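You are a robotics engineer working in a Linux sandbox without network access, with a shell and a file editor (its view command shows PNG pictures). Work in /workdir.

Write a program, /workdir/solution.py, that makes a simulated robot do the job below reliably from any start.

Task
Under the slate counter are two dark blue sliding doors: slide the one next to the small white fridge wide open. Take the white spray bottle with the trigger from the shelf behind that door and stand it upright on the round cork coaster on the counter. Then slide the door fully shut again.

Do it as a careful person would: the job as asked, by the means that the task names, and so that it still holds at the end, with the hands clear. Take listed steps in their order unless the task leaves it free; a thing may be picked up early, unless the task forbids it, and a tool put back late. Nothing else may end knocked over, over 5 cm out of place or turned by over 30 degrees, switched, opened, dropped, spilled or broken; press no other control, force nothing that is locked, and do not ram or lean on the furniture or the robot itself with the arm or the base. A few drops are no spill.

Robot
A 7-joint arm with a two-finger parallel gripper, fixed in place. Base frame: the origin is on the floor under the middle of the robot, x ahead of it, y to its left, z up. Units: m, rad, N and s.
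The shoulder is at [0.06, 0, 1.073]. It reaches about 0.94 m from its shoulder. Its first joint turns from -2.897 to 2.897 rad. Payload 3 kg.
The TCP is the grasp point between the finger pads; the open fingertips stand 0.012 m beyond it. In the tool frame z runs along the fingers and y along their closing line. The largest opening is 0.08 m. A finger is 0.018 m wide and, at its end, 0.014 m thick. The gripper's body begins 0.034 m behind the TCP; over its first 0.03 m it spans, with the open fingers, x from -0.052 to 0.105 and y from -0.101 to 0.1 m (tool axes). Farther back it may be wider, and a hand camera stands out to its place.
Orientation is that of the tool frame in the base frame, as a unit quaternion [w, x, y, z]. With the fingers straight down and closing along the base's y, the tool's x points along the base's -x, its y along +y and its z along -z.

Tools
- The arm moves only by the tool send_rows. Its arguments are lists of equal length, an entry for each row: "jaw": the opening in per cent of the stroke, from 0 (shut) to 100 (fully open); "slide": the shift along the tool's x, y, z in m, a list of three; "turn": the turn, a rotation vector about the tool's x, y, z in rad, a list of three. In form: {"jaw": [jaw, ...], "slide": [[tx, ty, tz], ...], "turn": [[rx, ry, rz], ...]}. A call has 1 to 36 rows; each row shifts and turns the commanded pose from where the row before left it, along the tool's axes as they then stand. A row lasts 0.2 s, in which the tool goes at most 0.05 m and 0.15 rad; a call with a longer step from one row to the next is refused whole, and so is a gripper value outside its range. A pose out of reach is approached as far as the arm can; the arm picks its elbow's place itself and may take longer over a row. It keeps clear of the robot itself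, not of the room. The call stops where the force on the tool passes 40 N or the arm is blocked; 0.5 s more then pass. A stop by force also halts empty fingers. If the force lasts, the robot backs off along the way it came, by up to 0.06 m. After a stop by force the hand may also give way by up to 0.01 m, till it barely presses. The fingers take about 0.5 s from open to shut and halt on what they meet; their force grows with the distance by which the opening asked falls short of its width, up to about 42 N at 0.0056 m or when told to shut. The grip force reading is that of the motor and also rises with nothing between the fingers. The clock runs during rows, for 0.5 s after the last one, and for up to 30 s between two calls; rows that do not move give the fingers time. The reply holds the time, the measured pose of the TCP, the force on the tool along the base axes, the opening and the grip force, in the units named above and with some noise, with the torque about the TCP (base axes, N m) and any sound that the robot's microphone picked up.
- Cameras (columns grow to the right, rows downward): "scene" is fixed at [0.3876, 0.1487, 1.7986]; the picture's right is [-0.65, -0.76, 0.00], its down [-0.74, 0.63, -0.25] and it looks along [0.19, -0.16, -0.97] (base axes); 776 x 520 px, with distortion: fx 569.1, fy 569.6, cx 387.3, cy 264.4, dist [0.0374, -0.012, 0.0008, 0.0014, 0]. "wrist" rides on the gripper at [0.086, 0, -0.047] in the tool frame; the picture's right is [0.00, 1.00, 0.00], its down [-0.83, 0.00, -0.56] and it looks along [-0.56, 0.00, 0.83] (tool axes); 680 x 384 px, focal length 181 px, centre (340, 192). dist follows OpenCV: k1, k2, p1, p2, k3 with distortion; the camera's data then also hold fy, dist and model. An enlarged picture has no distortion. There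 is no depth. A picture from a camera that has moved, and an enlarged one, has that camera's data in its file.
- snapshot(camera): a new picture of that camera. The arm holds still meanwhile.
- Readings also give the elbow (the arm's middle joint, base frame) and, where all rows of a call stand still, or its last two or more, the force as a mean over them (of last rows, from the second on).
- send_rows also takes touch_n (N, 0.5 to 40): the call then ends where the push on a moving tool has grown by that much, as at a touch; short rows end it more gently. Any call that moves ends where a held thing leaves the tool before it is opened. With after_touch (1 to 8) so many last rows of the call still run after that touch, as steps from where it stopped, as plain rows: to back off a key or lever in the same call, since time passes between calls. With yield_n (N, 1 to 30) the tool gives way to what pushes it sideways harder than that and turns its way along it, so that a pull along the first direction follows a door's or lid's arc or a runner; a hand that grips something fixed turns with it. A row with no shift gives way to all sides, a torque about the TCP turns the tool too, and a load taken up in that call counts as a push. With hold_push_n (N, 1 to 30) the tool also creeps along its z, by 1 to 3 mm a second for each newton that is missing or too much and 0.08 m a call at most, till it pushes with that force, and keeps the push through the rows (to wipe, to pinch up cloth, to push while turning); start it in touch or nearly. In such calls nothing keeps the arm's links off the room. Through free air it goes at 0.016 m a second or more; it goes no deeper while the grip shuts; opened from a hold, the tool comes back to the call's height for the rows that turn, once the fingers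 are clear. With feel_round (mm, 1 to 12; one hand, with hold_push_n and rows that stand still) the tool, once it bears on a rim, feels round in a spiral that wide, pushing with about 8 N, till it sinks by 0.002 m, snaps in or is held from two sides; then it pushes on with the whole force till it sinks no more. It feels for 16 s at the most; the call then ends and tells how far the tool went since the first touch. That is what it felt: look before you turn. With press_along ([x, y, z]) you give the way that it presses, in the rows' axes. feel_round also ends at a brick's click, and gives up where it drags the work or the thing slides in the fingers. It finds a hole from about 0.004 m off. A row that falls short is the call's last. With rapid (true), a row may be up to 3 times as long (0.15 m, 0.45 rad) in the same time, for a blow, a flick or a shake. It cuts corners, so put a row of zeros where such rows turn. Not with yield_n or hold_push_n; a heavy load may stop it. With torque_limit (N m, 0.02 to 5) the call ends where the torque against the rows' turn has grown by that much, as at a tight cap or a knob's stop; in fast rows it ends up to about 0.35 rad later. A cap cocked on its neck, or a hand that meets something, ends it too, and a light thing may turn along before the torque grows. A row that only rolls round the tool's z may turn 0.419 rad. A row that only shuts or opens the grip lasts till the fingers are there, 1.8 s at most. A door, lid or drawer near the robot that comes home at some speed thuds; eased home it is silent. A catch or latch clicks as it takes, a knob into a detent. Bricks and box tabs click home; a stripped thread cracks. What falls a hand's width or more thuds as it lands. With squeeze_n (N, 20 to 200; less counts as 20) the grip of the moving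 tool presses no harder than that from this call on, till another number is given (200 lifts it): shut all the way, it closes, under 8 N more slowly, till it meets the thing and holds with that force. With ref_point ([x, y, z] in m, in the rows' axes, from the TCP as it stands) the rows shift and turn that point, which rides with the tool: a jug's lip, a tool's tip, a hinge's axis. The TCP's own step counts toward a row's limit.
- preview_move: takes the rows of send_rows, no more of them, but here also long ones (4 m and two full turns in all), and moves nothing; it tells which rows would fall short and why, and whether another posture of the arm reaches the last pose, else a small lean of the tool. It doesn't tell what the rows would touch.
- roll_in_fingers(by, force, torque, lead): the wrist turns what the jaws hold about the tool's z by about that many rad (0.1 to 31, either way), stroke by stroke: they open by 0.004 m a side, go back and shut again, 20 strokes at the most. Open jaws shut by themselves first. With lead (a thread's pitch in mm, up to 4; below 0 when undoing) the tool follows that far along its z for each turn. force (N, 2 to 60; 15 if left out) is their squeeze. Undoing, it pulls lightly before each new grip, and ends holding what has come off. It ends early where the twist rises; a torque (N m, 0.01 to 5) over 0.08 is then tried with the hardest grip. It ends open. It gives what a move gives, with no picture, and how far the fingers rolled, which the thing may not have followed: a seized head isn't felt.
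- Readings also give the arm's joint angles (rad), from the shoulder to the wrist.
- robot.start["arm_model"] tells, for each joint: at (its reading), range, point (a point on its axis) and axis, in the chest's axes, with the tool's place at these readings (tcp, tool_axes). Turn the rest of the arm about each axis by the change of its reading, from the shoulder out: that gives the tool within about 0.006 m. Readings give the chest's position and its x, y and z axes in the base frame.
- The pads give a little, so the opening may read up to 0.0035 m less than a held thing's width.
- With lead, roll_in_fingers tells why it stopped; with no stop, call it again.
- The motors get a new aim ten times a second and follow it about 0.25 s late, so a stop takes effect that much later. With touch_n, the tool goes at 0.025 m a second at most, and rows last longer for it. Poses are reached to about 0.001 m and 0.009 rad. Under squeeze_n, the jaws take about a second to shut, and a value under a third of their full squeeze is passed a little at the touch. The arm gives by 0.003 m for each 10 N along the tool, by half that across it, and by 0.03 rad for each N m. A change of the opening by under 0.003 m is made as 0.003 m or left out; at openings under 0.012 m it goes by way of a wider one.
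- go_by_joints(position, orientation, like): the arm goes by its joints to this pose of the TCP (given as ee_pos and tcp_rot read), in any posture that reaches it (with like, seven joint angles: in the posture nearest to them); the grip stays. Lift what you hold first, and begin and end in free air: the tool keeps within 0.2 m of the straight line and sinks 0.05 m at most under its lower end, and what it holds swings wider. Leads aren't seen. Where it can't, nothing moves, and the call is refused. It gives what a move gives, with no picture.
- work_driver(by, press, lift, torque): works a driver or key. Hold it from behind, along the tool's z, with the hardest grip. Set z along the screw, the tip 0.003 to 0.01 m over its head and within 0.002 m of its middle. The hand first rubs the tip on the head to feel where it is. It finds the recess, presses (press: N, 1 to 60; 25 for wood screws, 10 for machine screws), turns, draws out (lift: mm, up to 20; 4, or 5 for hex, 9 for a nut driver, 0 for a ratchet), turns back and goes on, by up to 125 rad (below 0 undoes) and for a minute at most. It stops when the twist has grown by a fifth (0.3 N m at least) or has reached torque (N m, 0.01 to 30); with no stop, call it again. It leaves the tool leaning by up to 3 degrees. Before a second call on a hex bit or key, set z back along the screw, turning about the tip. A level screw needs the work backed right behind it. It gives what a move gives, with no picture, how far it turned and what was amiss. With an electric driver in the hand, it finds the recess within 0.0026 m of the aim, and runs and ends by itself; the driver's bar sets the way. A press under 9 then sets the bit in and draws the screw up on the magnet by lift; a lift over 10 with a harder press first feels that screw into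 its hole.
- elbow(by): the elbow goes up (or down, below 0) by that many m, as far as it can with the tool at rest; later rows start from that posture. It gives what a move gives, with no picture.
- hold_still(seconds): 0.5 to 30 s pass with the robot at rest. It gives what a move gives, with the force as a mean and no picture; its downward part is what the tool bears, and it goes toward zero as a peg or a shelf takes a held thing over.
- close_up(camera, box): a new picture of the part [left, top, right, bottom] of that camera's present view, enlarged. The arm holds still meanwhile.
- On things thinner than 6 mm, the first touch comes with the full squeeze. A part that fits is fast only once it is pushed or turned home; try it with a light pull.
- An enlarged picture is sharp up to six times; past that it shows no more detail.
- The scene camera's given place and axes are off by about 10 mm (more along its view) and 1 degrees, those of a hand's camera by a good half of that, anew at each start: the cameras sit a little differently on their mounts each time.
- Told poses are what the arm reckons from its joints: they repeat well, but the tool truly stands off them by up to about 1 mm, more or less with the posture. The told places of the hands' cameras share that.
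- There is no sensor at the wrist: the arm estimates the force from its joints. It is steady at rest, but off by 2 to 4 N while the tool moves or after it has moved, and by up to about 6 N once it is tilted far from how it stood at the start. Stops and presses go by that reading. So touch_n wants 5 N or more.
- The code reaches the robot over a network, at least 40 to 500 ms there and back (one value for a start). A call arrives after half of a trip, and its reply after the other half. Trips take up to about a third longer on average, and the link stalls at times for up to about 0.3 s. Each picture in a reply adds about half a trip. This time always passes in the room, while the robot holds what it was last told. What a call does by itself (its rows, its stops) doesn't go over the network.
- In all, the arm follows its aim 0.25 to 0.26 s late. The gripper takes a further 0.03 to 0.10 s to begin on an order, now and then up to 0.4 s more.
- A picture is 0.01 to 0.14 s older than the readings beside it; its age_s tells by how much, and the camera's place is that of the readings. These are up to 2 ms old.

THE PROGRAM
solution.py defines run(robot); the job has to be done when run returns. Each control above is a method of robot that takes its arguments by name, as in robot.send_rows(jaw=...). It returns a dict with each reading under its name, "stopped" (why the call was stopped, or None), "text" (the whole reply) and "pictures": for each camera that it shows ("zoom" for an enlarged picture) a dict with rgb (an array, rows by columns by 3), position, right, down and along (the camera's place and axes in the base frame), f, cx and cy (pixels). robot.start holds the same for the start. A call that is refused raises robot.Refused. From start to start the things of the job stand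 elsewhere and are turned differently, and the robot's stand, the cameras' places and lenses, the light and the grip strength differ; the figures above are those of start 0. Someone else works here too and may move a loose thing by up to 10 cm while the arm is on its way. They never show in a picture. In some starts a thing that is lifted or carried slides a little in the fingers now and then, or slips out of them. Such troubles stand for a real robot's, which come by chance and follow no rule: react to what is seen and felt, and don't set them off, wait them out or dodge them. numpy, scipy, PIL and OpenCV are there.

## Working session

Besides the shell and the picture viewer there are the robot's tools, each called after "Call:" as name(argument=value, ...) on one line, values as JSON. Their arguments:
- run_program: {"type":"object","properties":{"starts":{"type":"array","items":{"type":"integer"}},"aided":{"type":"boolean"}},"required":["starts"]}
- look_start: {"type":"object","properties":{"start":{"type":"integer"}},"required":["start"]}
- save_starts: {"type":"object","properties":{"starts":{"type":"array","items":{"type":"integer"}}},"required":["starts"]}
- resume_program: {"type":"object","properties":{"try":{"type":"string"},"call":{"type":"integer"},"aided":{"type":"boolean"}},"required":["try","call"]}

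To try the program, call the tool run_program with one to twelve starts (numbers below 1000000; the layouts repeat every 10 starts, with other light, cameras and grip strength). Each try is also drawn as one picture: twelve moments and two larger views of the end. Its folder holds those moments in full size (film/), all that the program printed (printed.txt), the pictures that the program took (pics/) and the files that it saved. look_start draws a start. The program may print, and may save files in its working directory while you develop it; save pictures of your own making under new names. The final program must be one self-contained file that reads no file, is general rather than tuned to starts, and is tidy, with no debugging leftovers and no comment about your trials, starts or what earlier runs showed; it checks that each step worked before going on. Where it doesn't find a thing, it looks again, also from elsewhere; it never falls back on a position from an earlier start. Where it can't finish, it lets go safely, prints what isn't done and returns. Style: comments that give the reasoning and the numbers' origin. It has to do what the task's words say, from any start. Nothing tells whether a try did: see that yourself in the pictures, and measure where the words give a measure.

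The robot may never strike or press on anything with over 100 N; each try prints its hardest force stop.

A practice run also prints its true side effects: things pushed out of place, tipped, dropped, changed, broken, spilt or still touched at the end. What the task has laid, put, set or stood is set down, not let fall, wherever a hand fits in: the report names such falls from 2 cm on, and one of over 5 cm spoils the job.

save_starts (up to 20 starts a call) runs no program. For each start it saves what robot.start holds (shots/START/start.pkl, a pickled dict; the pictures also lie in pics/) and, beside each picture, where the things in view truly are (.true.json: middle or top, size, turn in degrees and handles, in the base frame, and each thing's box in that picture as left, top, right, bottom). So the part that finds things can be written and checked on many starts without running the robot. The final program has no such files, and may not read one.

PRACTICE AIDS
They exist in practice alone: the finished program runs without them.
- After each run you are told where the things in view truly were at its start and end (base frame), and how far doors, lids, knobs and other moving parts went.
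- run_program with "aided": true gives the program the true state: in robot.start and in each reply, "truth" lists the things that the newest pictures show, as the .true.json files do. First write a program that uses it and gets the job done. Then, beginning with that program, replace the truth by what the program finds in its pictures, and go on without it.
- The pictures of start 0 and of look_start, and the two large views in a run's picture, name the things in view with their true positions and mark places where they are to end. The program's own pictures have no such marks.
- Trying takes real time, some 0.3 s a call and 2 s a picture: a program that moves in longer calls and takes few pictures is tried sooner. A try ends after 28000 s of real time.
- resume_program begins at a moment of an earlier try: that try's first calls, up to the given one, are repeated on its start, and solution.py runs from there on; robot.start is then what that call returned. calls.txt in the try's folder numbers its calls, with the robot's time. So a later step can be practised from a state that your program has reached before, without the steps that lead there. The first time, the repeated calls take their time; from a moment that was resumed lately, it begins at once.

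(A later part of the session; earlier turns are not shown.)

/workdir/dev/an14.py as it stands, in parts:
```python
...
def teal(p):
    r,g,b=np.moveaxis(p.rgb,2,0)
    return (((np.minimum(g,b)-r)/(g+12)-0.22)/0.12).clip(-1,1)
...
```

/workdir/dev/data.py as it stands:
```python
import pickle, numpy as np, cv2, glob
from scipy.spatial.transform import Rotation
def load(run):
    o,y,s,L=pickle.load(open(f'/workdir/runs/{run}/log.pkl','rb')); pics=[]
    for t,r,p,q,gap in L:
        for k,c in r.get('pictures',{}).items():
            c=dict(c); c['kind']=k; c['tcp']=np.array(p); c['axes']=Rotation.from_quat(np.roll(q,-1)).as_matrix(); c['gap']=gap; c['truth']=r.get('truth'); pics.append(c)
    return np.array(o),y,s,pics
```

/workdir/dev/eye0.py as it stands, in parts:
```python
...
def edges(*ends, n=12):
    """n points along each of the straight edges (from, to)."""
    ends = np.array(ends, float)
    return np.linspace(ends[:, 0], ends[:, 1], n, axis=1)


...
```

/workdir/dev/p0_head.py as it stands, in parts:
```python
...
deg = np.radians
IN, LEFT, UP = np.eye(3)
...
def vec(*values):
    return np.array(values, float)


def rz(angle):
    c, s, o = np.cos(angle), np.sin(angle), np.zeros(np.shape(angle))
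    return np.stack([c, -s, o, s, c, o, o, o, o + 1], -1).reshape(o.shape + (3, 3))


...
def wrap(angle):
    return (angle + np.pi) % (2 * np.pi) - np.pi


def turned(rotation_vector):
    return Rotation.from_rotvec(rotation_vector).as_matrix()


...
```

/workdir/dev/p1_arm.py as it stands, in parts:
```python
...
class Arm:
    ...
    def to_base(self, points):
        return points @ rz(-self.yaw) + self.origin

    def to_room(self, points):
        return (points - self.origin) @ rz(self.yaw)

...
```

View /workdir/dev/m.png

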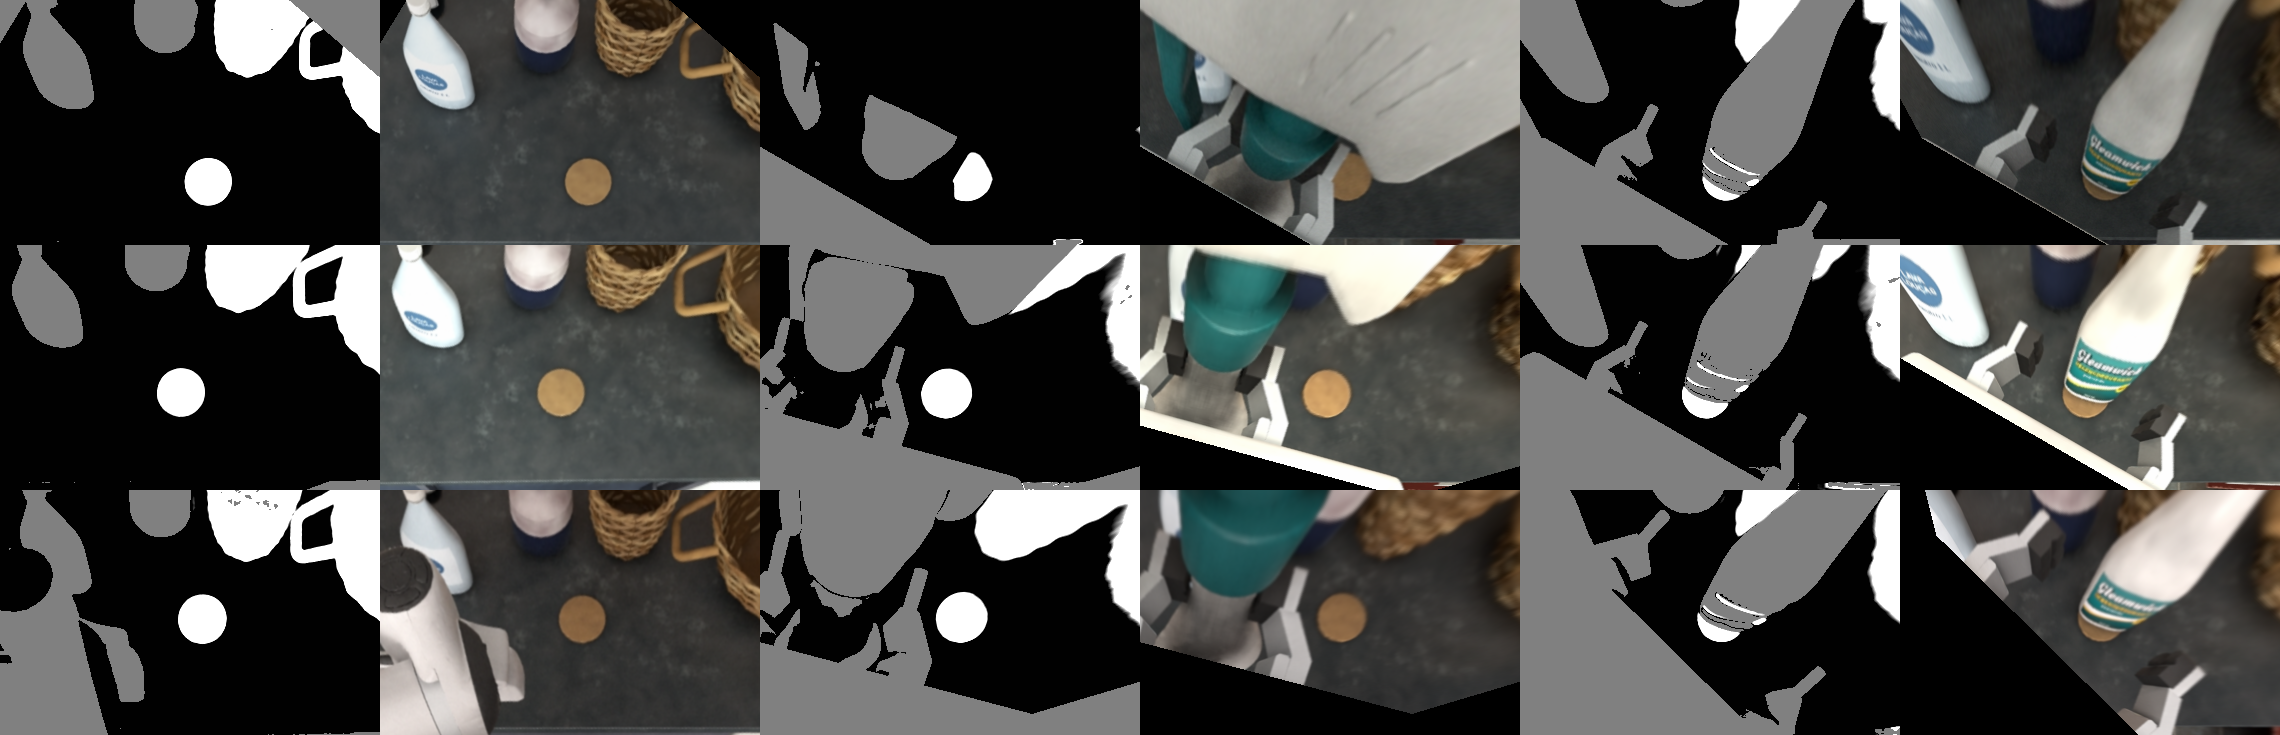

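```bash
cd /workdir; cat > dev/p2_eye.py <<'E'


def best_fit(score, guess, spread, rounds=20, draws=200):
    """Maximise by the cross-entropy method: draw values, keep the best tenth, draw again around those."""
    dice, mean, cover = np.random.default_rng(0), np.array(guess, float), np.diag(np.square(spread))
    for _ in range(rounds):
        drawn = dice.multivariate_normal(mean, cover, draws)
        steps = drawn[np.argsort(-score(drawn))[:draws // 10]] - mean
        mean, cover = mean + steps.mean(0), 0.3 * cover + 0.7 * steps.T @ steps / len(steps)
    return mean, score(mean[None])[0]


def ramp(values, low, high):
    return ((values - low) / (high - low)).clip(0, 1)


class Picture:
    PIVOT = vec(0, 0.037, 0.092)

    def __init__(self, data):
        self.place, self.axes = np.array(data["position"]), np.array([data["right"], data["down"], data["along"]]).T
        self.focal, self.centre = vec(data["f"], data.get("fy", data["f"])), vec(data["cx"], data["cy"]) - 0.5
        self.radial = data.get("dist", [0, 0])[:2]
        red, green, blue = cv2.split(cv2.GaussianBlur(np.float32(data["rgb"]), (0, 0), 0.7) + 12)
        self.light = np.log((red + green + blue) / 3)
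        self.blue = cv2.GaussianBlur(np.log(blue / red), (0, 0), 0.8)
        self.green = cv2.GaussianBlur(np.log(green / red), (0, 0), 0.8)
        self.teal = 2 * ramp((np.minimum(green, blue) - red) / green, 0.11, 0.27) - 1

    def project(self, points, mount):
        seen = (points - self.place) @ self.axes - mount[..., :3]
        seen = seen - np.cross(mount[..., 3:], seen - self.PIVOT)
        flat = seen[..., :2] / seen[..., 2:].clip(1e-3)
        r2 = (flat ** 2).sum(-1, keepdims=True).clip(0, 1)
        return self.centre + self.focal * flat * (1 + self.radial[0] * r2 + self.radial[1] * r2 ** 2)

    def rays(self, pixels):
        return np.c_[(pixels - self.centre) / self.focal, np.ones(len(pixels))] @ self.axes.T


def read(image, pixels):
    """The image's values at these pixels; NaN outside it."""
    grid = np.float32(pixels).reshape(len(pixels), -1, 2)
    return cv2.remap(image, grid, None, cv2.INTER_LINEAR, borderValue=np.nan).reshape(pixels.shape[:-1])


def contrast(image, lines, width, strong):
    """For each line of pixels, from -1 to 1: is the image higher on its right than on its left?"""
    run = np.gradient(lines, axis=-2)
    side = width * run[..., ::-1] * vec(-1, 1) / (np.linalg.norm(run, axis=-1, keepdims=True) + 1e-9)
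    return np.tanh(np.nan_to_num(read(image, lines + side) - read(image, lines - side)) / strong).mean(-1)


FINGER_EDGES = np.array([
    [(0.0100, 0.0094, -0.0043), (0.0088, 0.0097, 0.0120)], [(-0.0069, 0.0080, -0.0047), (0.0101, 0.0081, -0.0047)],
    [(0.0088, 0.0097, 0.0120), (0.0097, 0.0145, 0.0111)], [(0.0097, 0.0145, 0.0111), (0.0097, 0.0145, -0.0042)]])
# u, v, lower and upper end, rise of light and of blue towards the right
DOOR_EDGES = np.array([
    (-0.0050, 0.0055, 0.50, 0.62, 0.5, -1), (-0.0072, -0.0055, 0.50, 0.62, -1, 0),
    (0.0162, -0.0100, 0.45, 0.78, 1, -0.5), (0.0121, -0.0286, 0.45, 0.78, -1, 0),
    (-0.0140, -0.0324, 0.45, 0.78, 1, 0), (-0.0143, -0.0615, 0.45, 0.78, 0.5, -1),
    (-0.0098, 0.5855, 0.30, 0.70, -1, 0), (0.0046, 0.5842, 0.30, 0.70, -1, 0), (0.0127, 0.5787, 0.30, 0.70, 1, 1)])


def tube(radius, low, high):
    return np.array([(radius * np.cos(a), radius * np.sin(a), z) for a in deg(np.arange(0, 360, 24)) for z in (low, high)])


def slab(half, *outline):
    return np.array([(x, y, z) for y, z in outline for x in (-half, half)])


TEAL_PARTS = [tube(0.0158, 0.2086, 0.2247), tube(0.0102, 0.2247, 0.245),
              slab(0.0048, (0.0315, 0.252), (0.0395, 0.252), (0.0395, 0.222), (0.0468, 0.222)),
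              slab(0.0048, (0.0395, 0.2015), (0.0445, 0.2015), (0.0395, 0.222), (0.0468, 0.222)),
              slab(0.0077, (0.0445, 0.2523), (0.0445, 0.2673), (0.0579, 0.2523), (0.0579, 0.2673))]
HEAD = slab(0.0106, (0.0444, 0.27), (0.0444, 0.2494), (0.0147, 0.2386), (-0.035, 0.2386), (-0.03, 0.27))
NECK = 0.189


class Bottle:
    """Where the bottle is: the middle of its neck, its lean (a level rotation vector) and its turn."""

    def __init__(self, numbers):
        self.numbers = np.array(numbers, float)
        self.neck, self.turn, self.lean = self.numbers[:3], self.numbers[5], np.hypot(*self.numbers[3:5])
        self.axes = turned([*self.numbers[3:5], 0]) @ rz(self.turn)
        self.foot = self.neck - NECK * self.axes[:, 2]

    def point(self, points):
        return self.foot + points @ self.axes.T

    def moved(self, before, after):
        """Where it gets to in a hand that goes from one pose to another."""
        swing = after[1] @ before[1].T
        axes = swing @ self.axes
        return Bottle([*after[0] + swing @ (self.neck - before[0]), -axes[1, 2], axes[0, 2], np.arctan2(-axes[0, 1], axes[1, 1])])


class Eye:
    def __init__(self, body):
        self.body, self.arm = body, body.arm
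        self.mount, self.door_views = np.zeros(6), []

    def look(self, camera="wrist"):
        return Picture(self.body.call("snapshot", camera=camera)["pictures"][camera])

    def find_kitchen(self, pictures):
        samples = []
        for picture in pictures:
            rows, columns = np.mgrid[4:picture.light.shape[0]:8, 4:picture.light.shape[1]:8].reshape(2, -1)
            light, blue, green = (cv2.blur(image, (4, 4))[rows, columns] - np.median(image)
                                  for image in (picture.light, picture.blue, picture.green))
            tint = blue - green / 2
            door = ramp(tint, 0.08, 0.2) * (light < 0.6)
            white = ramp(light, 0.5, 0.8) * ramp(np.abs(tint), 0.2, 0.1) * (np.abs(green) < 0.1)
            rays = picture.rays(np.c_[columns, rows])
            samples.append(np.c_[np.tile(picture.place, (len(rays), 1)), rays, door, white])
        x, y, z, dx, dy, dz, door, white = np.vstack(samples).T

        def score(fronts):
            cos, sin = np.cos(fronts[:, :1]), np.sin(fronts[:, :1])
            far = (fronts[:, 1:2] - x * cos - y * sin) / (dx * cos + dy * sin + 1e-9)
            v = (y + far * dy) * cos - (x + far * dx) * sin - fronts[:, 2:]
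            hit = (far > 0) & (np.abs(z + far * dz - 0.45) < 0.39)
            return ((hit & (np.abs(v - 0.57) < 0.59)) @ (door - 0.35 * (1 - white))
                    + (hit & (np.abs(v + 0.35) < 0.29)) @ (white - 0.5) / 2) / (door.sum() + 10)

        grid = np.mgrid[-1.6:1.7:0.1, 0.35:0.95:0.05, -0.8:0.5:0.2].reshape(3, -1).T
        (yaw, u, v), quality = best_fit(score, grid[score(grid).argmax()], [0.06, 0.04, 0.12], rounds=12)
        self.arm.yaw, self.arm.origin = yaw, rz(yaw) @ vec(u, v, 0)
        return quality

    def calibrate(self):
        body = self.body
        picture = Picture(body.call("close_up", camera="wrist", box=[200, 210, 480, 368])["pictures"]["zoom"])
        right = np.linspace(FINGER_EDGES[:, 0], FINGER_EDGES[:, 1], 10, axis=1)[:, 1:-1] + body.gap / 2 * LEFT
        fingers = self.arm.to_base(body.place + np.vstack([right, right[:, ::-1] * vec(1, -1, 1)]) @ body.axes.T)

        def score(width):
            return lambda mounts: contrast(picture.light, picture.project(fingers, mounts[:, None, None]), width, 0.8).mean(1)

        mount, _ = best_fit(score(5), np.zeros(6), [0.006, 0.006, 0.009, 0, 0, 0.005], rounds=8, draws=3000)
        self.mount, quality = best_fit(score(1.2), mount, [0.001, 0.001, 0.002, 0, 0, 0.005])
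        return quality

    def match_door(self, picture, edges, poses, width):
        lines = np.linspace(edges[:, [0, 1, 2]], edges[:, [0, 1, 3]], 16, axis=1)
        points = np.einsum("nij,ekj->neki", rz(poses[:, 0]), lines) + (poses[:, 1:4] * vec(1, 1, 0))[:, None, None]
        pixels = picture.project(points, (self.mount + poses * vec(0, 0, 0, 1, 1, 1))[:, None, None])
        return (contrast(picture.light, pixels, width, 0.4) @ edges[:, 4]
                + contrast(picture.blue, pixels, width + 0.7, 0.15) @ edges[:, 5])

    def study_front(self):
        """Look, and fit the kitchen's pose and the camera's tilt to all views of the shut door."""
        self.door_views.append(self.look())

        def score(width):
            return lambda poses: (np.mean([self.match_door(view, DOOR_EDGES, poses, width) for view in self.door_views], 0)
                                  - 150 * (poses[:, 3:] ** 2).sum(1))

        pose = vec(self.arm.yaw, *self.arm.origin[:2], 0, 0, 0)
        if len(self.door_views) == 1:
            pose, _ = best_fit(score(4), pose, [0.02, 0.04, 0.04, 0, 0, 0], rounds=8, draws=3000)
        pose, quality = best_fit(score(1), pose, [0.008, 0.004, 0.004, 0.005, 0.005, 0.002], rounds=25, draws=400)
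        self.arm.yaw, self.arm.origin = pose[0], vec(*pose[1:3], 0)
        self.mount[3:] += pose[3:] * (len(self.door_views) > 1)
        return quality

    def find_handle(self, picture, near):
        shifts = near + np.arange(-0.05, 0.05, 0.0005)
        poses = np.array([[self.arm.yaw, *self.arm.to_base(v * LEFT)[:2], 0, 0, 0] for v in shifts])
        match = self.match_door(picture, DOOR_EDGES[:3], poses, 1)
        return shifts[match.argmax()], match.max()

    def match_bottle(self, picture, candidates):
        """For each candidate: the teal evidence inside the outline that it would have, and that outline's area."""
        corners = np.vstack([*TEAL_PARTS, HEAD]) - NECK * UP
        axes = turned(candidates[:, 3:] * vec(1, 1, 0)) @ rz(candidates[:, 5])
        points = self.arm.to_base(candidates[:, None, :3] + corners @ axes.transpose(0, 2, 1))
        pixels = picture.project(points, self.mount).clip(-100, 800)
        near_side = np.einsum("ni,ni->n", self.arm.to_room(picture.place) - candidates[:, :3], axes[:, :, 0]) > 0
        evidence = np.pad(picture.teal, ((100, 810 - picture.teal.shape[0]), (100, 810 - picture.teal.shape[1])))
        ends, results = np.cumsum([len(part) for part in TEAL_PARTS]), []
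        for outline, side in zip(pixels + 100, near_side):
            (left, top), (right, bottom) = np.int32(outline.min(0)), np.int32(outline.max(0)) + 2
            canvas = np.zeros((bottom - top, right - left), np.float32)
            *parts, head = np.split(np.int32(16 * (outline - (left, top))), ends)
            for part in parts:
                cv2.fillConvexPoly(canvas, cv2.convexHull(part), 1, shift=4)
            cv2.fillConvexPoly(canvas, cv2.convexHull(head[int(side)::2].copy()), 0, shift=4)
            results.append(((canvas * evidence[top:bottom, left:right]).sum(), canvas.sum() + 1))
        return np.array(results).T

    def fit_bottle(self, pictures, guess, spread):
        areas = [self.match_bottle(picture, guess.numbers[None])[1, 0] for picture in pictures]

        def score(candidates):
            return np.mean([self.match_bottle(picture, candidates)[0] / area for picture, area in zip(pictures, areas)], 0)

        numbers, _ = best_fit(score, guess.numbers, spread, draws=30 * np.count_nonzero(spread))
        return Bottle(numbers), min(np.divide(*self.match_bottle(picture, numbers[None]))[0] for picture in pictures)

    def find_bottle(self, pictures, level):
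        """The bottle, if it stands on this level."""
        picture, seeds = pictures[-1], []
        _, _, sizes, middles = cv2.connectedComponentsWithStats(np.uint8(picture.teal > 0))
        for ray in picture.rays(middles[1:][sizes[1:, 4] > 40]) @ rz(self.arm.yaw):
            eye = self.arm.to_room(picture.place + picture.axes @ self.mount[:3])
            for height in (0.216, 0.222, 0.228):
                u, v, _ = eye + ray * (level + height - eye[2]) / ray[2]
                if ray[2] < 0 and 0 < u < 0.45 and -0.05 < v < 0.6:
                    seeds += [(u, v, level + NECK, 0, 0, turn) for turn in deg(np.arange(-180, 180, 15))]
        if not seeds:
            return None, 0
        match = sum(np.divide(*self.match_bottle(picture, np.array(seeds))) for picture in pictures)
        return self.fit_bottle(pictures, Bottle(seeds[match.argmax()]), [0.01, 0.006, 0, 0, 0, 0.2])

    def find_coaster(self, picture, mount):
        grid = np.mgrid[-0.04:0.39:0.002, -0.02:0.62:0.002, 0.913:1].transpose(1, 2, 3, 0)[:, :, 0]
        pixels = picture.project(self.arm.to_base(grid), mount)
        light, blue, green = (read(image, pixels) for image in (picture.light, picture.blue, picture.green))
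        if np.isnan(light).mean() > 0.9:
            return None, 0
        blue, green = blue - np.nanmedian(blue), green - np.nanmedian(green)
        cork = (blue < -0.38) & (green > -0.5)
        slate = (light < np.nanpercentile(light, 20) + 0.5) & (np.abs(green) < 0.2) & ~cork
        radius = 0.002 * np.hypot(*np.mgrid[-32:33, -32:33])

        def share(mask, inner, outer):
            ring = np.float32((radius >= inner) & (radius < outer))
            return cv2.filter2D(np.float32(mask), -1, ring / ring.sum())[32:-32, 32:-32]

        match = share(cork, 0, 0.047) - share(slate, 0, 0.047) - 5 * share(cork, 0.053, 0.064)
        best = np.unravel_index(match.argmax(), match.shape)
        return grid[32:-32, 32:-32][best] + 0.003 * UP, match[best]
E
cat > dev/an18.py <<'E'
import sys,time,glob,os,pickle,json; sys.path.insert(0,'/workdir/dev')
import data,kin
for f in ('p0_head','p1_arm','p2_eye'): exec(open(f'/workdir/dev/{f}.py').read())
np.set_printoptions(precision=1,suppress=True,linewidth=200)
RUNS=sys.argv[1:] or sorted(os.path.basename(r) for r in glob.glob('/workdir/runs/01[12]_*'))
class B:
    def __init__(s,start): s.arm=Arm(start)
    def set(s,w): s.w=w
    place=property(lambda s:s.arm.to_room(s.w['tcp'])); axes=property(lambda s:rz(-s.arm.yaw)@s.w['axes']); gap=property(lambda s:s.w['gap'])
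    def call(s,name,**k): return {'pictures':{'zoom':s.w,'wrist':s.w,'scene':s.w}}
def thing(w,n):
    for t in w['truth'] or []:
        if n in t['name']: return t
for r in RUNS:
    o,y,s,P=data.load(r); b=B(s); e=Eye(b); a=b.arm; t0=time.time()
    def err(): return np.r_[np.degrees(a.yaw-y)*10,((a.origin-o)@rz(y))[:2]*1e3]
    print('==',r,'coarse %.2f'%e.find_kitchen([Picture(p) for p in s['pictures'].values()]),err(),end=' ')
    a.yaw+=np.random.normal()*0.01; a.origin=a.origin+np.random.normal(size=3)*[.01,.01,0]
    b.set([p for p in P if p['kind']=='zoom'][0]); print('fingers %.2f'%e.calibrate(),end=' ')
    W=[p for p in P if p['kind']=='wrist']
    for w in W[:3]: b.set(w); print('front %.2f'%e.study_front(),err(),end=' ')
    print('%.1fs'%(time.time()-t0))
    line='   handle'
    for w in W:
        pl=a.to_room(w['tcp']); t=thing(w,'door')
        if t and abs(pl[1]-t['now'])<0.005 and -0.08<pl[0]<-0.03 and pl[2]<0.62:
            v,q=e.find_handle(Picture(w),t['now']+0.01); line+=' %.2f:%.1f(%.1f)'%(t['now'],(v-t['now'])*1e3,q)
    print(line[:200])
    def berr(bt,t):
        c=a.to_base(bt.point(vec(0,0.0025,0.135)))-t['centre']
        return '%s turn %.0f lean %.0f/%d'%(c@rz(y)*1e3,np.degrees(wrap(bt.turn+a.yaw-deg(t['yaw']+90))),np.degrees(bt.lean),t['tilt'])
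    S=[w for w in W if abs(a.to_room(w['tcp'])[0]+0.03)<0.004 and w['tcp'][2]>0.62][:2]
    if len(S)<2: continue
    for ps in (S[:1],S[1:],S):
        t0=time.time(); bt,q=e.find_bottle([Picture(w) for w in ps],0.44); print('   survey %.2f'%q,bt and berr(bt,thing(S[1],'desen')),'%.1fs'%(time.time()-t0))
    prev=None; i0=[i for i,w in enumerate(W) if w is S[1]][0]
    for w in W[i0+1:]:
        t=thing(w,'desen'); pl=a.to_room(w['tcp'])
        if not t or pl[0]<0 and pl[2]<1 or t['tilt']>20: continue
        held=abs(w['gap']-0.03)<0.0012 or w['gap']<0.019
        pose=(pl,rz(-a.yaw)@w['axes']); t0=time.time()
        if held:
            g=bt.moved(prev,pose); bt,q=e.fit_bottle([Picture(w)],g,[.002,.002,.004,.06,.06,.06])
        else:
            bt,q=e.find_bottle([Picture(w)],0.44 if pl[2]<1 else 0.916)
        prev=pose
        print('   ','held' if held else 'free',pl*1e3,'%.2f'%q,bt and berr(bt,t),'%.1fs'%(time.time()-t0))
        if not bt: break
    c=np.array([t for t in json.load(open('/workdir/shots/%s/pics/000_scene.true.json'%r.split('start')[1]))['things'] if 'coaster' in t['name']][0]['centre']); line='   coaster'
    for n,w,m in [('scene',s['pictures']['scene'],np.zeros(6)),('start',s['pictures']['wrist'],e.mount)]+[('w%d'%k,w,e.mount) for k,w in enumerate(w for w in W if w['tcp'][2]>1)]:
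        x,q=e.find_coaster(Picture(w),m); line+=' |%s %s %.2f'%(n,x is not None and ((a.to_base(x)-c)@rz(y))[:2]*1e3,q)
    print(line)
E
time python dev/an18.py 2>&1
```

```text
== 011_start0 coarse 0.61 [ -1.2 -28.7  33.7] fingers 0.72 front 7.26 [ 0.2  0.7 -1.3] front 5.11 [3.5 1.6 0.6] front 4.26 [2.4 1.1 0.6] 4.1s
   handle 0.00:0.0(2.0) 0.00:0.0(1.6) 0.54:-0.5(2.3) 0.54:-0.5(1.9) -0.00:0.0(2.0)
   survey 0.92 [ 3.9 -4.6  0. ] turn -63 lean 0/0 0.1s
   survey 0.74 [ 2.8 -0.4  0. ] turn 0 lean 0/0 0.1s
   survey 0.72 [-1.8 -0.5  0. ] turn -1 lean 0/0 0.2s
    free [ 19.8 163.4 627. ] 0.89 [ 1.5 -1.6  0. ] turn -5 lean 0/0 0.2s
    free [153.8 127.  626.7] 0.89 [-0.1 -1.3  0. ] turn 1 lean 0/0 0.2s
    free [197.4 115.  627.2] 0.73 [111.7 152.7   0. ] turn -46 lean 0/0 0.2s
    held [197.3 114.8 627.4] 0.78 [69.3 88.6 23.5] turn -44 lean 27/0 0.3s
    held [197.3 115.8 642.5] 0.80 [73.9 82.5 25.6] turn -47 lean 30/0 0.3s
    held [ 20.1 164.  642.1] 0.87 [63.5 57.4 27.2] turn -53 lean 30/7 0.3s
    held [  14.7  466.3 1162.9] 0.67 [92.5 67.1  9. ] turn -38 lean 36/0 0.3s
    held [  95.6  247.1 1153.1] 0.70 [102.7  75.6  -0.7] turn -37 lean 34/2 0.2s
    held [  94.1  246.7 1115.7] 0.70 [100.   73.7   1.7] turn -37 lean 34/2 0.2s
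    free [ -16.9  312.9 1102.9] 0.75 [ 2.3 -1.2  0. ] turn 2 lean 0/0 0.1s
   coaster |scene [-8.9 -5.1] 0.96 |start [-4.9  2.9] 0.99 |w0 [ 1.1 -1. ] 0.67 |w1 [-49.   10.8] 0.00 |w2 [  9.8 299. ] 0.00 |w3 [-0.9 -7. ] 0.07
== 011_start3 coarse 0.53 [ -3.1 -10.7  25. ] fingers 0.71 front 6.18 [-7.4 -3.7  2.6] front 4.87 [ 2.2  1.4 -0.1] front 4.08 [1.2 0.9 0.2] 4.0s
   handle 0.00:0.0(2.2) 0.00:0.0(1.7) 0.54:0.0(2.4) 0.54:0.0(1.8) -0.00:0.5(2.0)
   survey 0.88 [ 8.2 -6.3  0. ] turn -4 lean 0/0 0.1s
   survey 0.76 [6.2 0.2 0. ] turn 3 lean 0/0 0.1s
   survey 0.72 [ 1.2 -0.2  0. ] turn 3 lean 0/0 0.2s
    free [146.6 197.4 689.2] 0.65 [ 1.4 -2.8  0. ] turn -3 lean 0/0 0.3s
    free [180.3 191.2 695.8] 0.00 [-70.2 144.5   0. ] turn -44 lean 0/0 1.3s
    held [205.3 186.7 699.2] 0.00 [-64.7 141.   -7.3] turn -38 lean 3/9 2.3s
    held [135.  201.9 700.8] 0.00 [-65.7 143.3   0.8] turn -33 lean 11/3 2.3s
    free [ 19.3 171.3 626.7] 0.92 [3.4 0.2 0. ] turn 2 lean 0/0 0.2s
    free [101.7 157.1 626.5] 0.94 [212.4 137.    0. ] turn -88 lean 0/0 0.2s
    free [145.6 148.8 627. ] 0.75 [112.6 166.1   0. ] turn -55 lean 0/0 0.2s
    held [145.8 149.3 626.7] 0.81 [101.5 122.7   9.7] turn -40 lean 23/0 0.2s
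    held [145.9 149.6 642.1] 0.72 [ 80.9 105.6  17.1] turn -39 lean 26/0 0.3s
    held [ 20.2 172.1 642.5] 0.72 [ 76.9 102.7  19. ] turn -39 lean 27/0 0.3s
    held [  81.7  477.2 1162.4] 0.72 [114.6  60.6  21. ] turn -45 lean 27/5 0.3s
    held [ 161.7  256.9 1152.7] 0.83 [107.2 103.  -92.9] turn -33 lean 74/6 0.2s
    held [ 162.4  257.6 1104.6] 0.80 [ 97.3 109.2 -55.3] turn -45 lean 59/5 0.2s
    free [  70.1  349.7 1103.3] 0.85 [ 3.1 -4.2  0. ] turn 2 lean 0/0 0.2s
   coaster |scene [8.3 0.5] 0.99 |start [ 0.3 -3.5] 0.98 |w0 [ 2.3 -3.5] 0.75 |w1 [-133.7    0.2] 0.00 |w2 [ 104.6 -147.3] 0.00 |w3 [ 2.3 -1.5] 0.23
== 012_start1 coarse 0.44 [-18.1 -53.4   5.9] fingers 0.75 front 7.34 [2.9 1.  0.7] front 5.27 [1.1 0.3 0.5] front 4.25 [1.  0.3 0.7] 4.2s
   handle 0.00:0.0(2.0) 0.00:0.5(1.3) 0.29:-0.5(1.8) 0.29:-0.5(1.0) 0.42:-0.5(2.0) 0.42:-1.0(1.6) 0.46:-0.5(1.9) 0.46:-1.0(1.6) 0.48:-1.0(1.9) 0.48:-1.0(1.6) 0.49:-1.0(1.9) 0.49:-1.0(1.6)
== 012_start10 coarse 0.58 [12.7 -1.8 22.1] fingers 0.80 front 7.91 [ 1.5  0.9 -2.1] front 5.87 [-2.1 -0.9 -0.1] front 4.94 [2.1 0.7 0.3] 4.1s
   handle 0.00:0.0(2.4) 0.00:0.0(1.9) 0.54:0.5(2.5) 0.54:0.0(2.2) -0.00:0.0(2.4)
   survey 0.95 [ 8.  -7.7  0. ] turn -58 lean 0/0 0.1s
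   survey 0.84 [ 6.9 -0.5  0. ] turn -5 lean 0/0 0.1s
   survey 0.74 [ 0.  -0.8  0. ] turn 1 lean 0/0 0.2s
    free [ 20.3 163.8 626.9] 0.89 [ 3.7 -1.6  0. ] turn -7 lean 0/0 0.1s
    free [154.3 126.7 626.6] 0.95 [ 0.8 -0.8  0. ] turn 0 lean 0/0 0.2s
    free [197.7 114.9 626.8] 0.80 [134.9 130.4   0. ] turn -68 lean 0/0 0.1s
    held [197.6 115.3 627. ] 0.91 [78.8 66.7 29.2] turn -69 lean 36/0 0.2s
    held [197.9 115.3 638.8] 0.87 [68.8 68.8 27.5] turn -73 lean 33/0 0.3s
    held [ 20.2 164.1 656.8] 0.86 [63.2 67.  27.8] turn -72 lean 34/0 0.3s
    held [  60.1  545.3 1162.3] 0.88 [81.2 48.2 25.6] turn -69 lean 35/2 0.3s
    held [  95.2  245.8 1153.3] 0.89 [119.7  16.8  19. ] turn -74 lean 21/3 0.2s
    held [  95.4  249.1 1108.1] 0.89 [119.1  15.6  19.3] turn -73 lean 21/3 0.2s
    free [   3.4  339.4 1103.3] 0.82 [ 1.5 -2.   0. ] turn 5 lean 0/0 0.1s
   coaster |scene [12.8 20.7] 0.99 |start [-3.2  0.6] 0.98 |w0 [ 0.9 -3.3] 1.00 |w1 [204.2 189.4] 0.00 |w2 [184.  231.3] 0.00 |w3 [ 0.8 -1.3] 0.08
== 012_start13 coarse 0.55 [11.8 -9.8  6.1] fingers 0.78 front 7.67 [ 2.9  1.4 -0. ] front 5.43 [ 0.4  0.5 -0.4] front 4.33 [ 0.4  0.4 -0.2] 4.3s
   handle 0.00:0.0(1.8) 0.00:0.5(1.2)
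   survey 0.95 [11.8 -9.   0. ] turn -52 lean 0/0 0.1s
   survey 0.84 [10.3 -0.8  0. ] turn -1 lean 0/0 0.1s
   survey 0.69 [ 0.6 -1.   0. ] turn 3 lean 0/0 0.2s
    free [146.5 198.4 688.6] 0.53 [ 4.9 -5.8  0. ] turn -96 lean 0/0 0.3s
    free [181.4 192.7 695.2] 0.00 [-82.  135.4   0. ] turn 140 lean 0/0 1.0s
    held [204.9 187.6 699.4] 0.00 [-60.8 128.3   1.1] turn 141 lean 3/1 2.4s
    held [135.5 201.7 704.3] 0.00 [-74.7 123.7   8.9] turn 149 lean 11/4 2.7s
   coaster |scene [0.2 7.9] 0.94 |start [-3.8 -0.1] 0.98
== 012_start16 coarse 0.54 [ 9.3 -9.4 -5.4] fingers 0.82 front 5.34 [-2.6 -0.8  1.2] front 4.46 [-3.6 -0.1 -0.6] front 4.01 [ 2.2  1.4 -0.2] 4.5s
   handle 0.00:0.0(2.3) 0.00:0.0(1.9) 0.54:0.5(2.2) 0.54:0.5(1.3) -0.00:0.5(1.9)
   survey 0.79 [ 4.8 -4.   0. ] turn -60 lean 0/0 0.1s
   survey 0.48 [ 7.4 -3.   0. ] turn -78 lean 0/0 0.1s
   survey 0.43 [ 1.3 -1.5  0. ] turn 1 lean 0/0 0.2s
    free [ 19.1 165.3 626.9] 0.69 [ 6.1 -1.4  0. ] turn -3 lean 0/0 0.2s
    free [152.3 141.9 627.4] 0.85 [ 1.8 -1.6  0. ] turn -1 lean 0/0 0.2s
    free [210.8 131.3 626.7] 0.99 [114.1 125.8   0. ] turn -71 lean 0/0 0.1s
    held [211.9 130.4 627.6] 0.81 [92.8 96.3 11.6] turn -67 lean 12/0 0.2s
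    held [210.3 131.  638.3] 0.80 [87.  92.2 11.6] turn -67 lean 15/1 0.3s
    held [ 19.3 165.9 657.2] 0.79 [84.3 94.2 12.1] turn -67 lean 12/1 0.3s
    held [  38.7  566.  1162.8] 0.82 [81.6 85.1 12.1] turn -68 lean 26/0 0.3s
    held [ 149.1  287.8 1152.8] 0.80 [93.2 63.3 13.1] turn -56 lean 37/5 0.3s
    held [ 149.1  286.3 1105.6] 0.81 [93.  60.8 14.7] turn -55 lean 37/5 0.3s
    free [  36.6  353.3 1102.6] 0.75 [ 4.2 -2.   0. ] turn -5 lean 0/0 0.2s
   coaster |scene [5.  8.6] 0.98 |start [-4.9 -7.4] 0.86 |w0 [ 3.1 -1.4] 0.99 |w1 [-46.8 -35.6] 0.00 |w2 [-15.9 250.5] 0.00 |w3 [ 1.1 -1.4] 0.30
== 012_start2 coarse 0.57 [  6.3 -18.7 -12.8] fingers 0.70 front 6.20 [ 3.5  3.1 -3.9] front 4.43 [2.6 1.8 0.8] front 3.52 [2.3 1.6 1. ] 4.4s
   handle 0.00:-0.5(1.7) 0.00:0.0(1.2) 0.29:-0.5(1.9) 0.29:0.0(1.4) 0.54:0.0(1.8) 0.54:0.0(1.3) 0.24:0.0(1.8) 0.24:0.0(1.5) -0.00:0.0(1.7)
   survey 0.80 [10.4 -8.2  0. ] turn -2 lean 0/0 0.1s
   survey 0.54 [8.4 0.  0. ] turn -0 lean 0/0 0.1s
   survey 0.42 [-0.3 -0.6  0. ] turn 4 lean 0/0 0.2s
    free [ 19.2 168.4 626.8] 0.75 [10.1 -0.9  0. ] turn -7 lean 0/0 0.2s
    free [167.6 142.  626.6] 0.87 [ 1.  -0.2  0. ] turn 0 lean 0/0 0.3s
    free [212.1 133.1 627.4] 0.61 [ 3.1 -1.7  0. ] turn -61 lean 0/0 0.3s
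    held [211.9 133.2 627.3] 0.91 [-30.1  -1.9  -1.9] turn -71 lean 27/0 0.3s
    held [212.2 133.4 639.7] 0.90 [-30.7  -1.4  -1.5] turn -72 lean 27/0 0.3s
    held [ 18.8 168.  656.9] 0.91 [-31.7  -0.5  -1.6] turn -71 lean 27/0 0.3s
    held [  80.7  550.8 1163.1] 0.91 [-33.5   3.1  -2.2] turn -72 lean 29/1 0.3s
    held [ 191.5  272.3 1152.5] 0.89 [-31.8  13.7  -2.3] turn -74 lean 30/1 0.3s
    held [ 190.9  272.2 1104.6] 0.89 [-29.8  20.8  -1.3] turn -77 lean 32/1 0.3s
    free [  78.9  337.5 1103.2] 0.72 [ 5.1 -2.1  0. ] turn -1 lean 0/0 0.3s
   coaster |scene [0.9 4.1] 1.00 |start [-1.1  0. ] 0.99 |w0 [ 2.9 -3.9] 1.00 |w1 [-19. -26.] 0.00 |w2 [ 18.3 138.1] 0.00 |w3 [ 0.9 -1.9] 0.06
== 012_start22 coarse 0.60 [ -1.4 -20.6   1.6] fingers 0.79 front 7.30 [-0.8  0.8  0.4] front 5.19 [2.6 2.3 0.1] front 4.14 [ 2.4  2.2 -0. ] 4.6s
   handle 0.00:0.0(2.0) 0.00:0.0(1.4) 0.30:0.5(2.2) 0.30:0.0(1.7) 0.54:0.5(2.3) 0.54:0.5(1.7) 0.24:0.0(2.3) 0.24:0.5(1.8) -0.00:0.5(2.0)
   survey 0.91 [ 5.1 -5.2  0. ] turn -53 lean 0/0 0.1s
   survey 0.57 [ 6.8 -2.6  0. ] turn -77 lean 0/0 0.1s
   survey 0.57 [ 1.  -1.6  0. ] turn 3 lean 0/0 0.2s
    free [ 18.6 169.5 626.7] 0.75 [ 3. -1.  0.] turn -3 lean 0/0 0.2s
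    free [167.  142.4 627.6] 0.83 [ 1.1 -1.4  0. ] turn -0 lean 0/0 0.3s
    free [211.1 134.4 627.2] 0.95 [135.3 173.9   0. ] turn -46 lean 0/0 0.2s
    held [211.2 134.5 627.7] 0.77 [80.5 96.2 26.5] turn -47 lean 26/0 0.3s
    held [211.7 134.7 639.5] 0.78 [82.1 97.  26.8] turn -46 lean 26/0 0.3s
    held [ 18.5 168.1 657.4] 0.82 [79.9 88.2 18.2] turn -56 lean 32/4 0.3s
    held [  11.7  513.6 1162.8] 0.63 [ 28.8 103.1  18.5] turn -46 lean 48/5 0.3s
    held [ 190.5  272.7 1152.9] 0.69 [93.7 77.8  7.9] turn -46 lean 39/4 0.3s
    held [ 190.9  273.6 1116.1] 0.71 [97.8 70.8  3.7] turn -39 lean 35/4 0.3s
   coaster |scene [ -8.5 -20.9] 0.99 |start [-2.5 -2.9] 0.95 |w0 [ 1.5 -0.9] 0.97 |w1 [-21.7 273. ] 0.00 |w2 [-61.1 136.9] 0.00 |w3 [ 94.9 145.5] 0.00
== 012_start4 coarse 0.50 [ 5.  -5.2  9. ] fingers 0.71 front 7.75 [ 3.1 -0.2  3.3] front 5.45 [4.2 0.9 0.6] front 4.57 [2.8 0.5 0.3] 4.2s
   handle 0.00:0.0(2.1) 0.00:0.0(1.8) 0.54:0.0(2.2) 0.54:0.0(1.9) 0.00:0.0(2.2)
   survey 0.89 [ 5.3 -6.6  0. ] turn -56 lean 0/0 0.1s
   survey 0.67 [ 8.6 -1.1  0. ] turn -4 lean 0/0 0.1s
   survey 0.53 [-1.5 -0.3  0. ] turn -1 lean 0/0 0.2s
    free [ 20.3 150.8 626.7] 0.65 [ 9.2 -6.1  0. ] turn -89 lean 0/0 0.1s
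    free [168.5 111.1 627.1] 0.88 [ 1.  -1.3  0. ] turn -0 lean 0/0 0.2s
    free [212.6  98.8 627.7] 1.00 [131.2 142.5   0. ] turn -70 lean 0/0 0.1s
    held [212.7  99.1 627.9] 0.86 [108.5 107.6  16.6] turn -68 lean 11/0 0.3s
    held [212.1  99.1 639.6] 0.82 [91.6 93.9 18.8] turn -69 lean 12/0 0.3s
    held [ 20.7 151.8 657.1] 0.81 [84.4 90.9 19. ] turn -69 lean 12/0 0.3s
    held [ 102.8  549.2 1163. ] 0.86 [91.5 58.7 23.8] turn -71 lean 29/1 0.3s
    held [ 137.1  249.6 1152.8] 0.80 [103.7  44.8  18.6] turn -57 lean 36/6 0.3s
    held [ 136.8  252.2 1107.1] 0.82 [103.3  39.9  20.2] turn -55 lean 36/6 0.3s
    free [  45.4  343.3 1102.6] 0.78 [ 2.7 -4.5  0. ] turn -11 lean 0/0 0.2s
   coaster |scene [ 9.3 -9. ] 0.99 |start [-6.7 -1.1] 0.72 |w0 [ 1.3 -5. ] 1.00 |w1 [-34.6 -25.2] 0.00 |w2 [-21.3 114.9] 0.00 |w3 [ 3.3 -3. ] 0.20
== 012_start5 coarse 0.59 [  3.6 -33.7 -24.1] fingers 0.71 front 5.93 [-3.9 -2.1  2. ] front 4.40 [2.9 1.2 0.5] front 3.84 [2.1 0.9 0.4] 4.2s
   handle 0.00:0.0(2.1) 0.00:0.0(1.8) 0.30:-0.5(2.3) 0.30:-1.0(2.0)
   survey 0.94 [ 4.4 -3.1  0. ] turn -60 lean 0/0 0.1s
   survey 0.85 [6.3 0.8 0. ] turn 2 lean 0/0 0.1s
   survey 0.79 [0.5 0.7 0. ] turn 2 lean 0/0 0.2s
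    free [147.8 171.5 690. ] 0.47 [37.8 -4.   0. ] turn -133 lean 0/0 0.2s
    free [166.9 171.3 694.7] 0.50 [ 216.8 -283.5    0. ] turn -5 lean 0/0 0.1s
    held [193.5 170.5 701.5] 0.94 [ 253.4 -244.9   89. ] turn -2 lean 66/3 0.2s
    held [136.  201.2 706.4] 0.95 [ 236.3 -260.1   58.1] turn 11 lean 64/6 0.2s
   coaster |scene [-23.1  -1.3] 0.98 |start [ 0.9 -5.2] 0.99
== 012_start6 coarse 0.58 [  6.9 -17.4  27. ] fingers 0.78 front 4.52 [-4.1 -1.4  1.2] front 3.84 [-4.4 -0.1 -0.9] front 3.57 [-1.1  0.9 -0.5] 4.5s
   handle 0.00:0.0(2.2) 0.00:0.0(1.9) 0.54:0.0(2.0) 0.54:0.0(1.7) -0.00:0.0(2.0)
   survey 0.89 [ 12.7 -12.7   0. ] turn -8 lean 0/0 0.1s
   survey 0.67 [14.  -1.2  0. ] turn 1 lean 0/0 0.1s
   survey 0.36 [15.5 -9.9  0. ] turn -65 lean 0/0 0.2s
    free [ 18.4 166.  626.9] 0.73 [10.8 -2.7  0. ] turn -3 lean 0/0 0.2s
    free [151.7 142.7 626.3] 0.82 [ 2.2 -2.   0. ] turn -0 lean 0/0 0.3s
    free [211.5 132.6 627.1] 0.69 [ 1.8 -1.3  0. ] turn 0 lean 0/0 0.3s
    held [211.7 132.7 627.9] 0.64 [ 2.1  0.8 -0.3] turn 1 lean 1/0 0.6s
    held [211.5 132.4 638.4] 0.60 [ 2.  -0.2 -0.4] turn 1 lean 1/1 0.6s
    held [ 18.7 166.3 656.6] 0.89 [-1.1 -0.5  0.2] turn 0 lean 1/1 0.6s
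    held [  35.   565.9 1162.6] 0.92 [-1.7 -1.1 -0.2] turn -0 lean 1/1 0.6s
    held [ 147.7  286.6 1152.4] 0.84 [-2.3 -0.8 -0.4] turn -1 lean 1/1 0.6s
    held [ 148.2  290.  1104.3] 0.88 [-2.5 -0.8  0.3] turn -1 lean 1/1 0.6s
    free [  34.9  353.  1103.1] 0.82 [ 2.3 -3.2  0. ] turn 0 lean 0/0 0.2s
   coaster |scene [  2.2 -16.5] 1.00 |start [-5.7  3.5] 0.98 |w0 [ 4.2 -6.6] 1.00 |w1 [ 26.8 261.4] 0.00 |w2 [-45.3 211.5] 0.00 |w3 [ 34.2 -38.6] 0.02
== 012_start7 coarse 0.57 [-1.9  8.5 31.5] fingers 0.77 front 7.86 [-2.  -1.   0.6] front 5.73 [1.7 0.5 0.6] front 4.68 [0.5 0.1 0.3] 4.6s
   handle 0.00:0.0(2.3) 0.00:0.0(1.7) 0.54:0.5(2.4) 0.54:0.0(1.9) -0.00:0.0(2.1)
   survey 0.89 [ 3.4 -3.9  0. ] turn -1 lean 0/0 0.1s
   survey 0.85 [1.9 0.1 0. ] turn -0 lean 0/0 0.1s
   survey 0.45 [ 5.7 -4.3  0. ] turn -73 lean 0/0 0.2s
    free [ 19.6 161.1 626.7] 0.68 [ 5.4 -3.5  0. ] turn -91 lean 0/0 0.2s
    free [148.6 126.5 627.2] 0.90 [ 0.2 -0.4  0. ] turn -0 lean 0/0 0.3s
    free [192.2 115.  627.6] 0.76 [110.  157.1   0. ] turn -44 lean 0/0 0.2s
    held [192.3 115.3 627.7] 0.86 [73.7 92.2 24.5] turn -42 lean 27/0 0.3s
    held [192.2 115.  639.9] 0.79 [68.8 79.3 26.4] turn -45 lean 30/0 0.4s
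    held [ 19.6 162.  656.7] 0.79 [66.7 76.9 27.2] turn -45 lean 31/0 0.4s
    held [  60.1  529.7 1163.1] 0.73 [62.6 79.6 20.4] turn -39 lean 32/3 0.4s
    held [ 172.1  250.6 1152.6] 0.71 [90.1 69.  14.3] turn -37 lean 31/4 0.3s
    held [ 171.9  250.7 1107.7] 0.73 [88.8 68.1 15.2] turn -39 lean 31/3 0.3s
    free [  60.   315.1 1103.2] 0.86 [ 0.7 -1.3  0. ] turn -1 lean 0/0 0.2s
   coaster |scene [25.9 -4.5] 1.00 |start [-8.1  3.5] 0.94 |w0 [ 1.9 -2.5] 1.00 |w1 [-30.3 295.5] 0.00 |w2 [116.  -76.4] 0.00 |w3 [ 1.9 -0.5] 0.12
== 012_start8 coarse 0.47 [ 5.1 -3.5 50.8] fingers 0.67 front 6.41 [-9.7 -4.8  3.2] front 4.78 [-3.  -0.  -0.5] front 4.05 [-0.8  1.3 -0.3] 4.3s
   handle 0.00:0.0(2.0) 0.00:0.0(1.5) 0.54:-0.5(2.1) 0.54:0.0(1.8) -0.00:0.0(1.9)
   survey 0.92 [ 7.2 -9.9  0. ] turn -6 lean 0/0 0.1s
   survey 0.53 [12.4 -3.5  0. ] turn -81 lean 0/0 0.1s
   survey 0.34 [ 9.4 -7.9  0. ] turn -70 lean 0/0 0.2s
    free [ 19.  151.3 627.1] 0.77 [ 4.7 -0.9  0. ] turn -5 lean 0/0 0.2s
    free [175.9 124.6 627. ] 0.98 [158.7 114.9   0. ] turn -51 lean 0/0 0.2s
    free [219.9 117.3 626.6] 0.73 [ 86.8 145.1   0. ] turn -29 lean 0/0 0.2s
    held [220.2 116.4 627.4] 0.72 [65.  98.6  9.8] turn -30 lean 26/0 0.3s
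    held [220.1 116.2 639.1] 0.74 [61.  88.4 13.8] turn -41 lean 33/0 0.3s
    held [ 18.6 150.5 657.3] 0.72 [55.1 84.6 17.1] turn -41 lean 33/0 0.3s
    held [  73.8  533.8 1163.3] 0.72 [67.8 82.9 12.6] turn -41 lean 32/0 0.3s
    held [ 185.4  256.7 1152.3] 0.73 [94.1 64.5 12.2] turn -41 lean 33/0 0.3s
    held [ 186.8  254.6 1103.1] 0.73 [93.1 64.4 11.2] turn -41 lean 32/0 0.3s
    free [  72.8  320.8 1102.8] 0.78 [ 2.4 -2.5  0. ] turn -5 lean 0/0 0.2s
   coaster |scene [20.3 -3.8] 1.00 |start [-1.7  4.2] 1.00 |w0 [ 2.3 -3.8] 1.00 |w1 [-55.7   2.3] 0.00 |w2 [-43.5 148.3] 0.00 |w3 [2.3 6.2] 0.04
== 012_start9 coarse 0.60 [  3.  -17.4  -5.1] fingers 0.54 front 5.48 [-6.  -3.   1.8] front 4.13 [ 0.7  0.9 -0.8] front 3.49 [ 0.7  0.8 -0.5] 4.1s
   handle 0.00:0.0(1.8) 0.00:0.0(1.4) 0.30:0.5(2.1) 0.30:0.0(1.7) 0.54:0.5(1.9) 0.54:0.5(1.3) 0.25:0.0(2.0) 0.25:0.0(1.8) -0.00:0.0(1.9)
   survey 0.80 [ 3.9 -4.5  0. ] turn -1 lean 0/0 0.1s
   survey 0.58 [10.9 -1.2  0. ] turn -2 lean 0/0 0.1s
   survey 0.46 [-1.1 -0.9  0. ] turn -2 lean 0/0 0.2s
    free [ 20.  192.7 627.4] 0.85 [ 7.4 -4.5  0. ] turn -15 lean 0/0 0.2s
    free [170.3 121.8 627.1] 0.67 [ 3.8 -4.9  0. ] turn -97 lean 0/0 0.2s
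    free [211.3 103.  627.3] 0.65 [ 3.2 -3.3  0. ] turn -75 lean 0/0 0.4s
    held [211.3 102.8 627.4] 0.92 [-33.7  -6.7  -1.1] turn -77 lean 29/0 0.4s
    held [211.7 103.3 639.1] 0.92 [-34.4  -7.1  -0.7] turn -77 lean 29/0 0.3s
    held [ 20.2 192.5 656.9] 0.93 [-34.7  -5.2  -1.5] turn -77 lean 30/0 0.3s
    held [  78.7  537.2 1163. ] 0.91 [-36.    6.8   0.5] turn -82 lean 34/1 0.3s
    held [ 190.3  261.2 1153.6] 0.88 [-27.1  36.6   2.6] turn -88 lean 40/1 0.3s
    held [ 191.2  255.1 1104.3] 0.88 [-27.1  35.6   3.1] turn -88 lean 39/1 0.3s
    free [  98.7  349.9 1103.6] 0.75 [ 3.8 -5.9  0. ] turn -13 lean 0/0 0.2s
   coaster |scene [-0.6 -4.3] 0.98 |start [-2.6 -2.3] 1.00 |w0 [ 1.4 -2.3] 1.00 |w1 [-92.5 -16.4] 0.00 |w2 [-166.6    3.5] 0.00 |w3 [ 1.4 -2.3] 0.22
real	1m51.508s
user	1m49.342s
sys	0m11.738s
```

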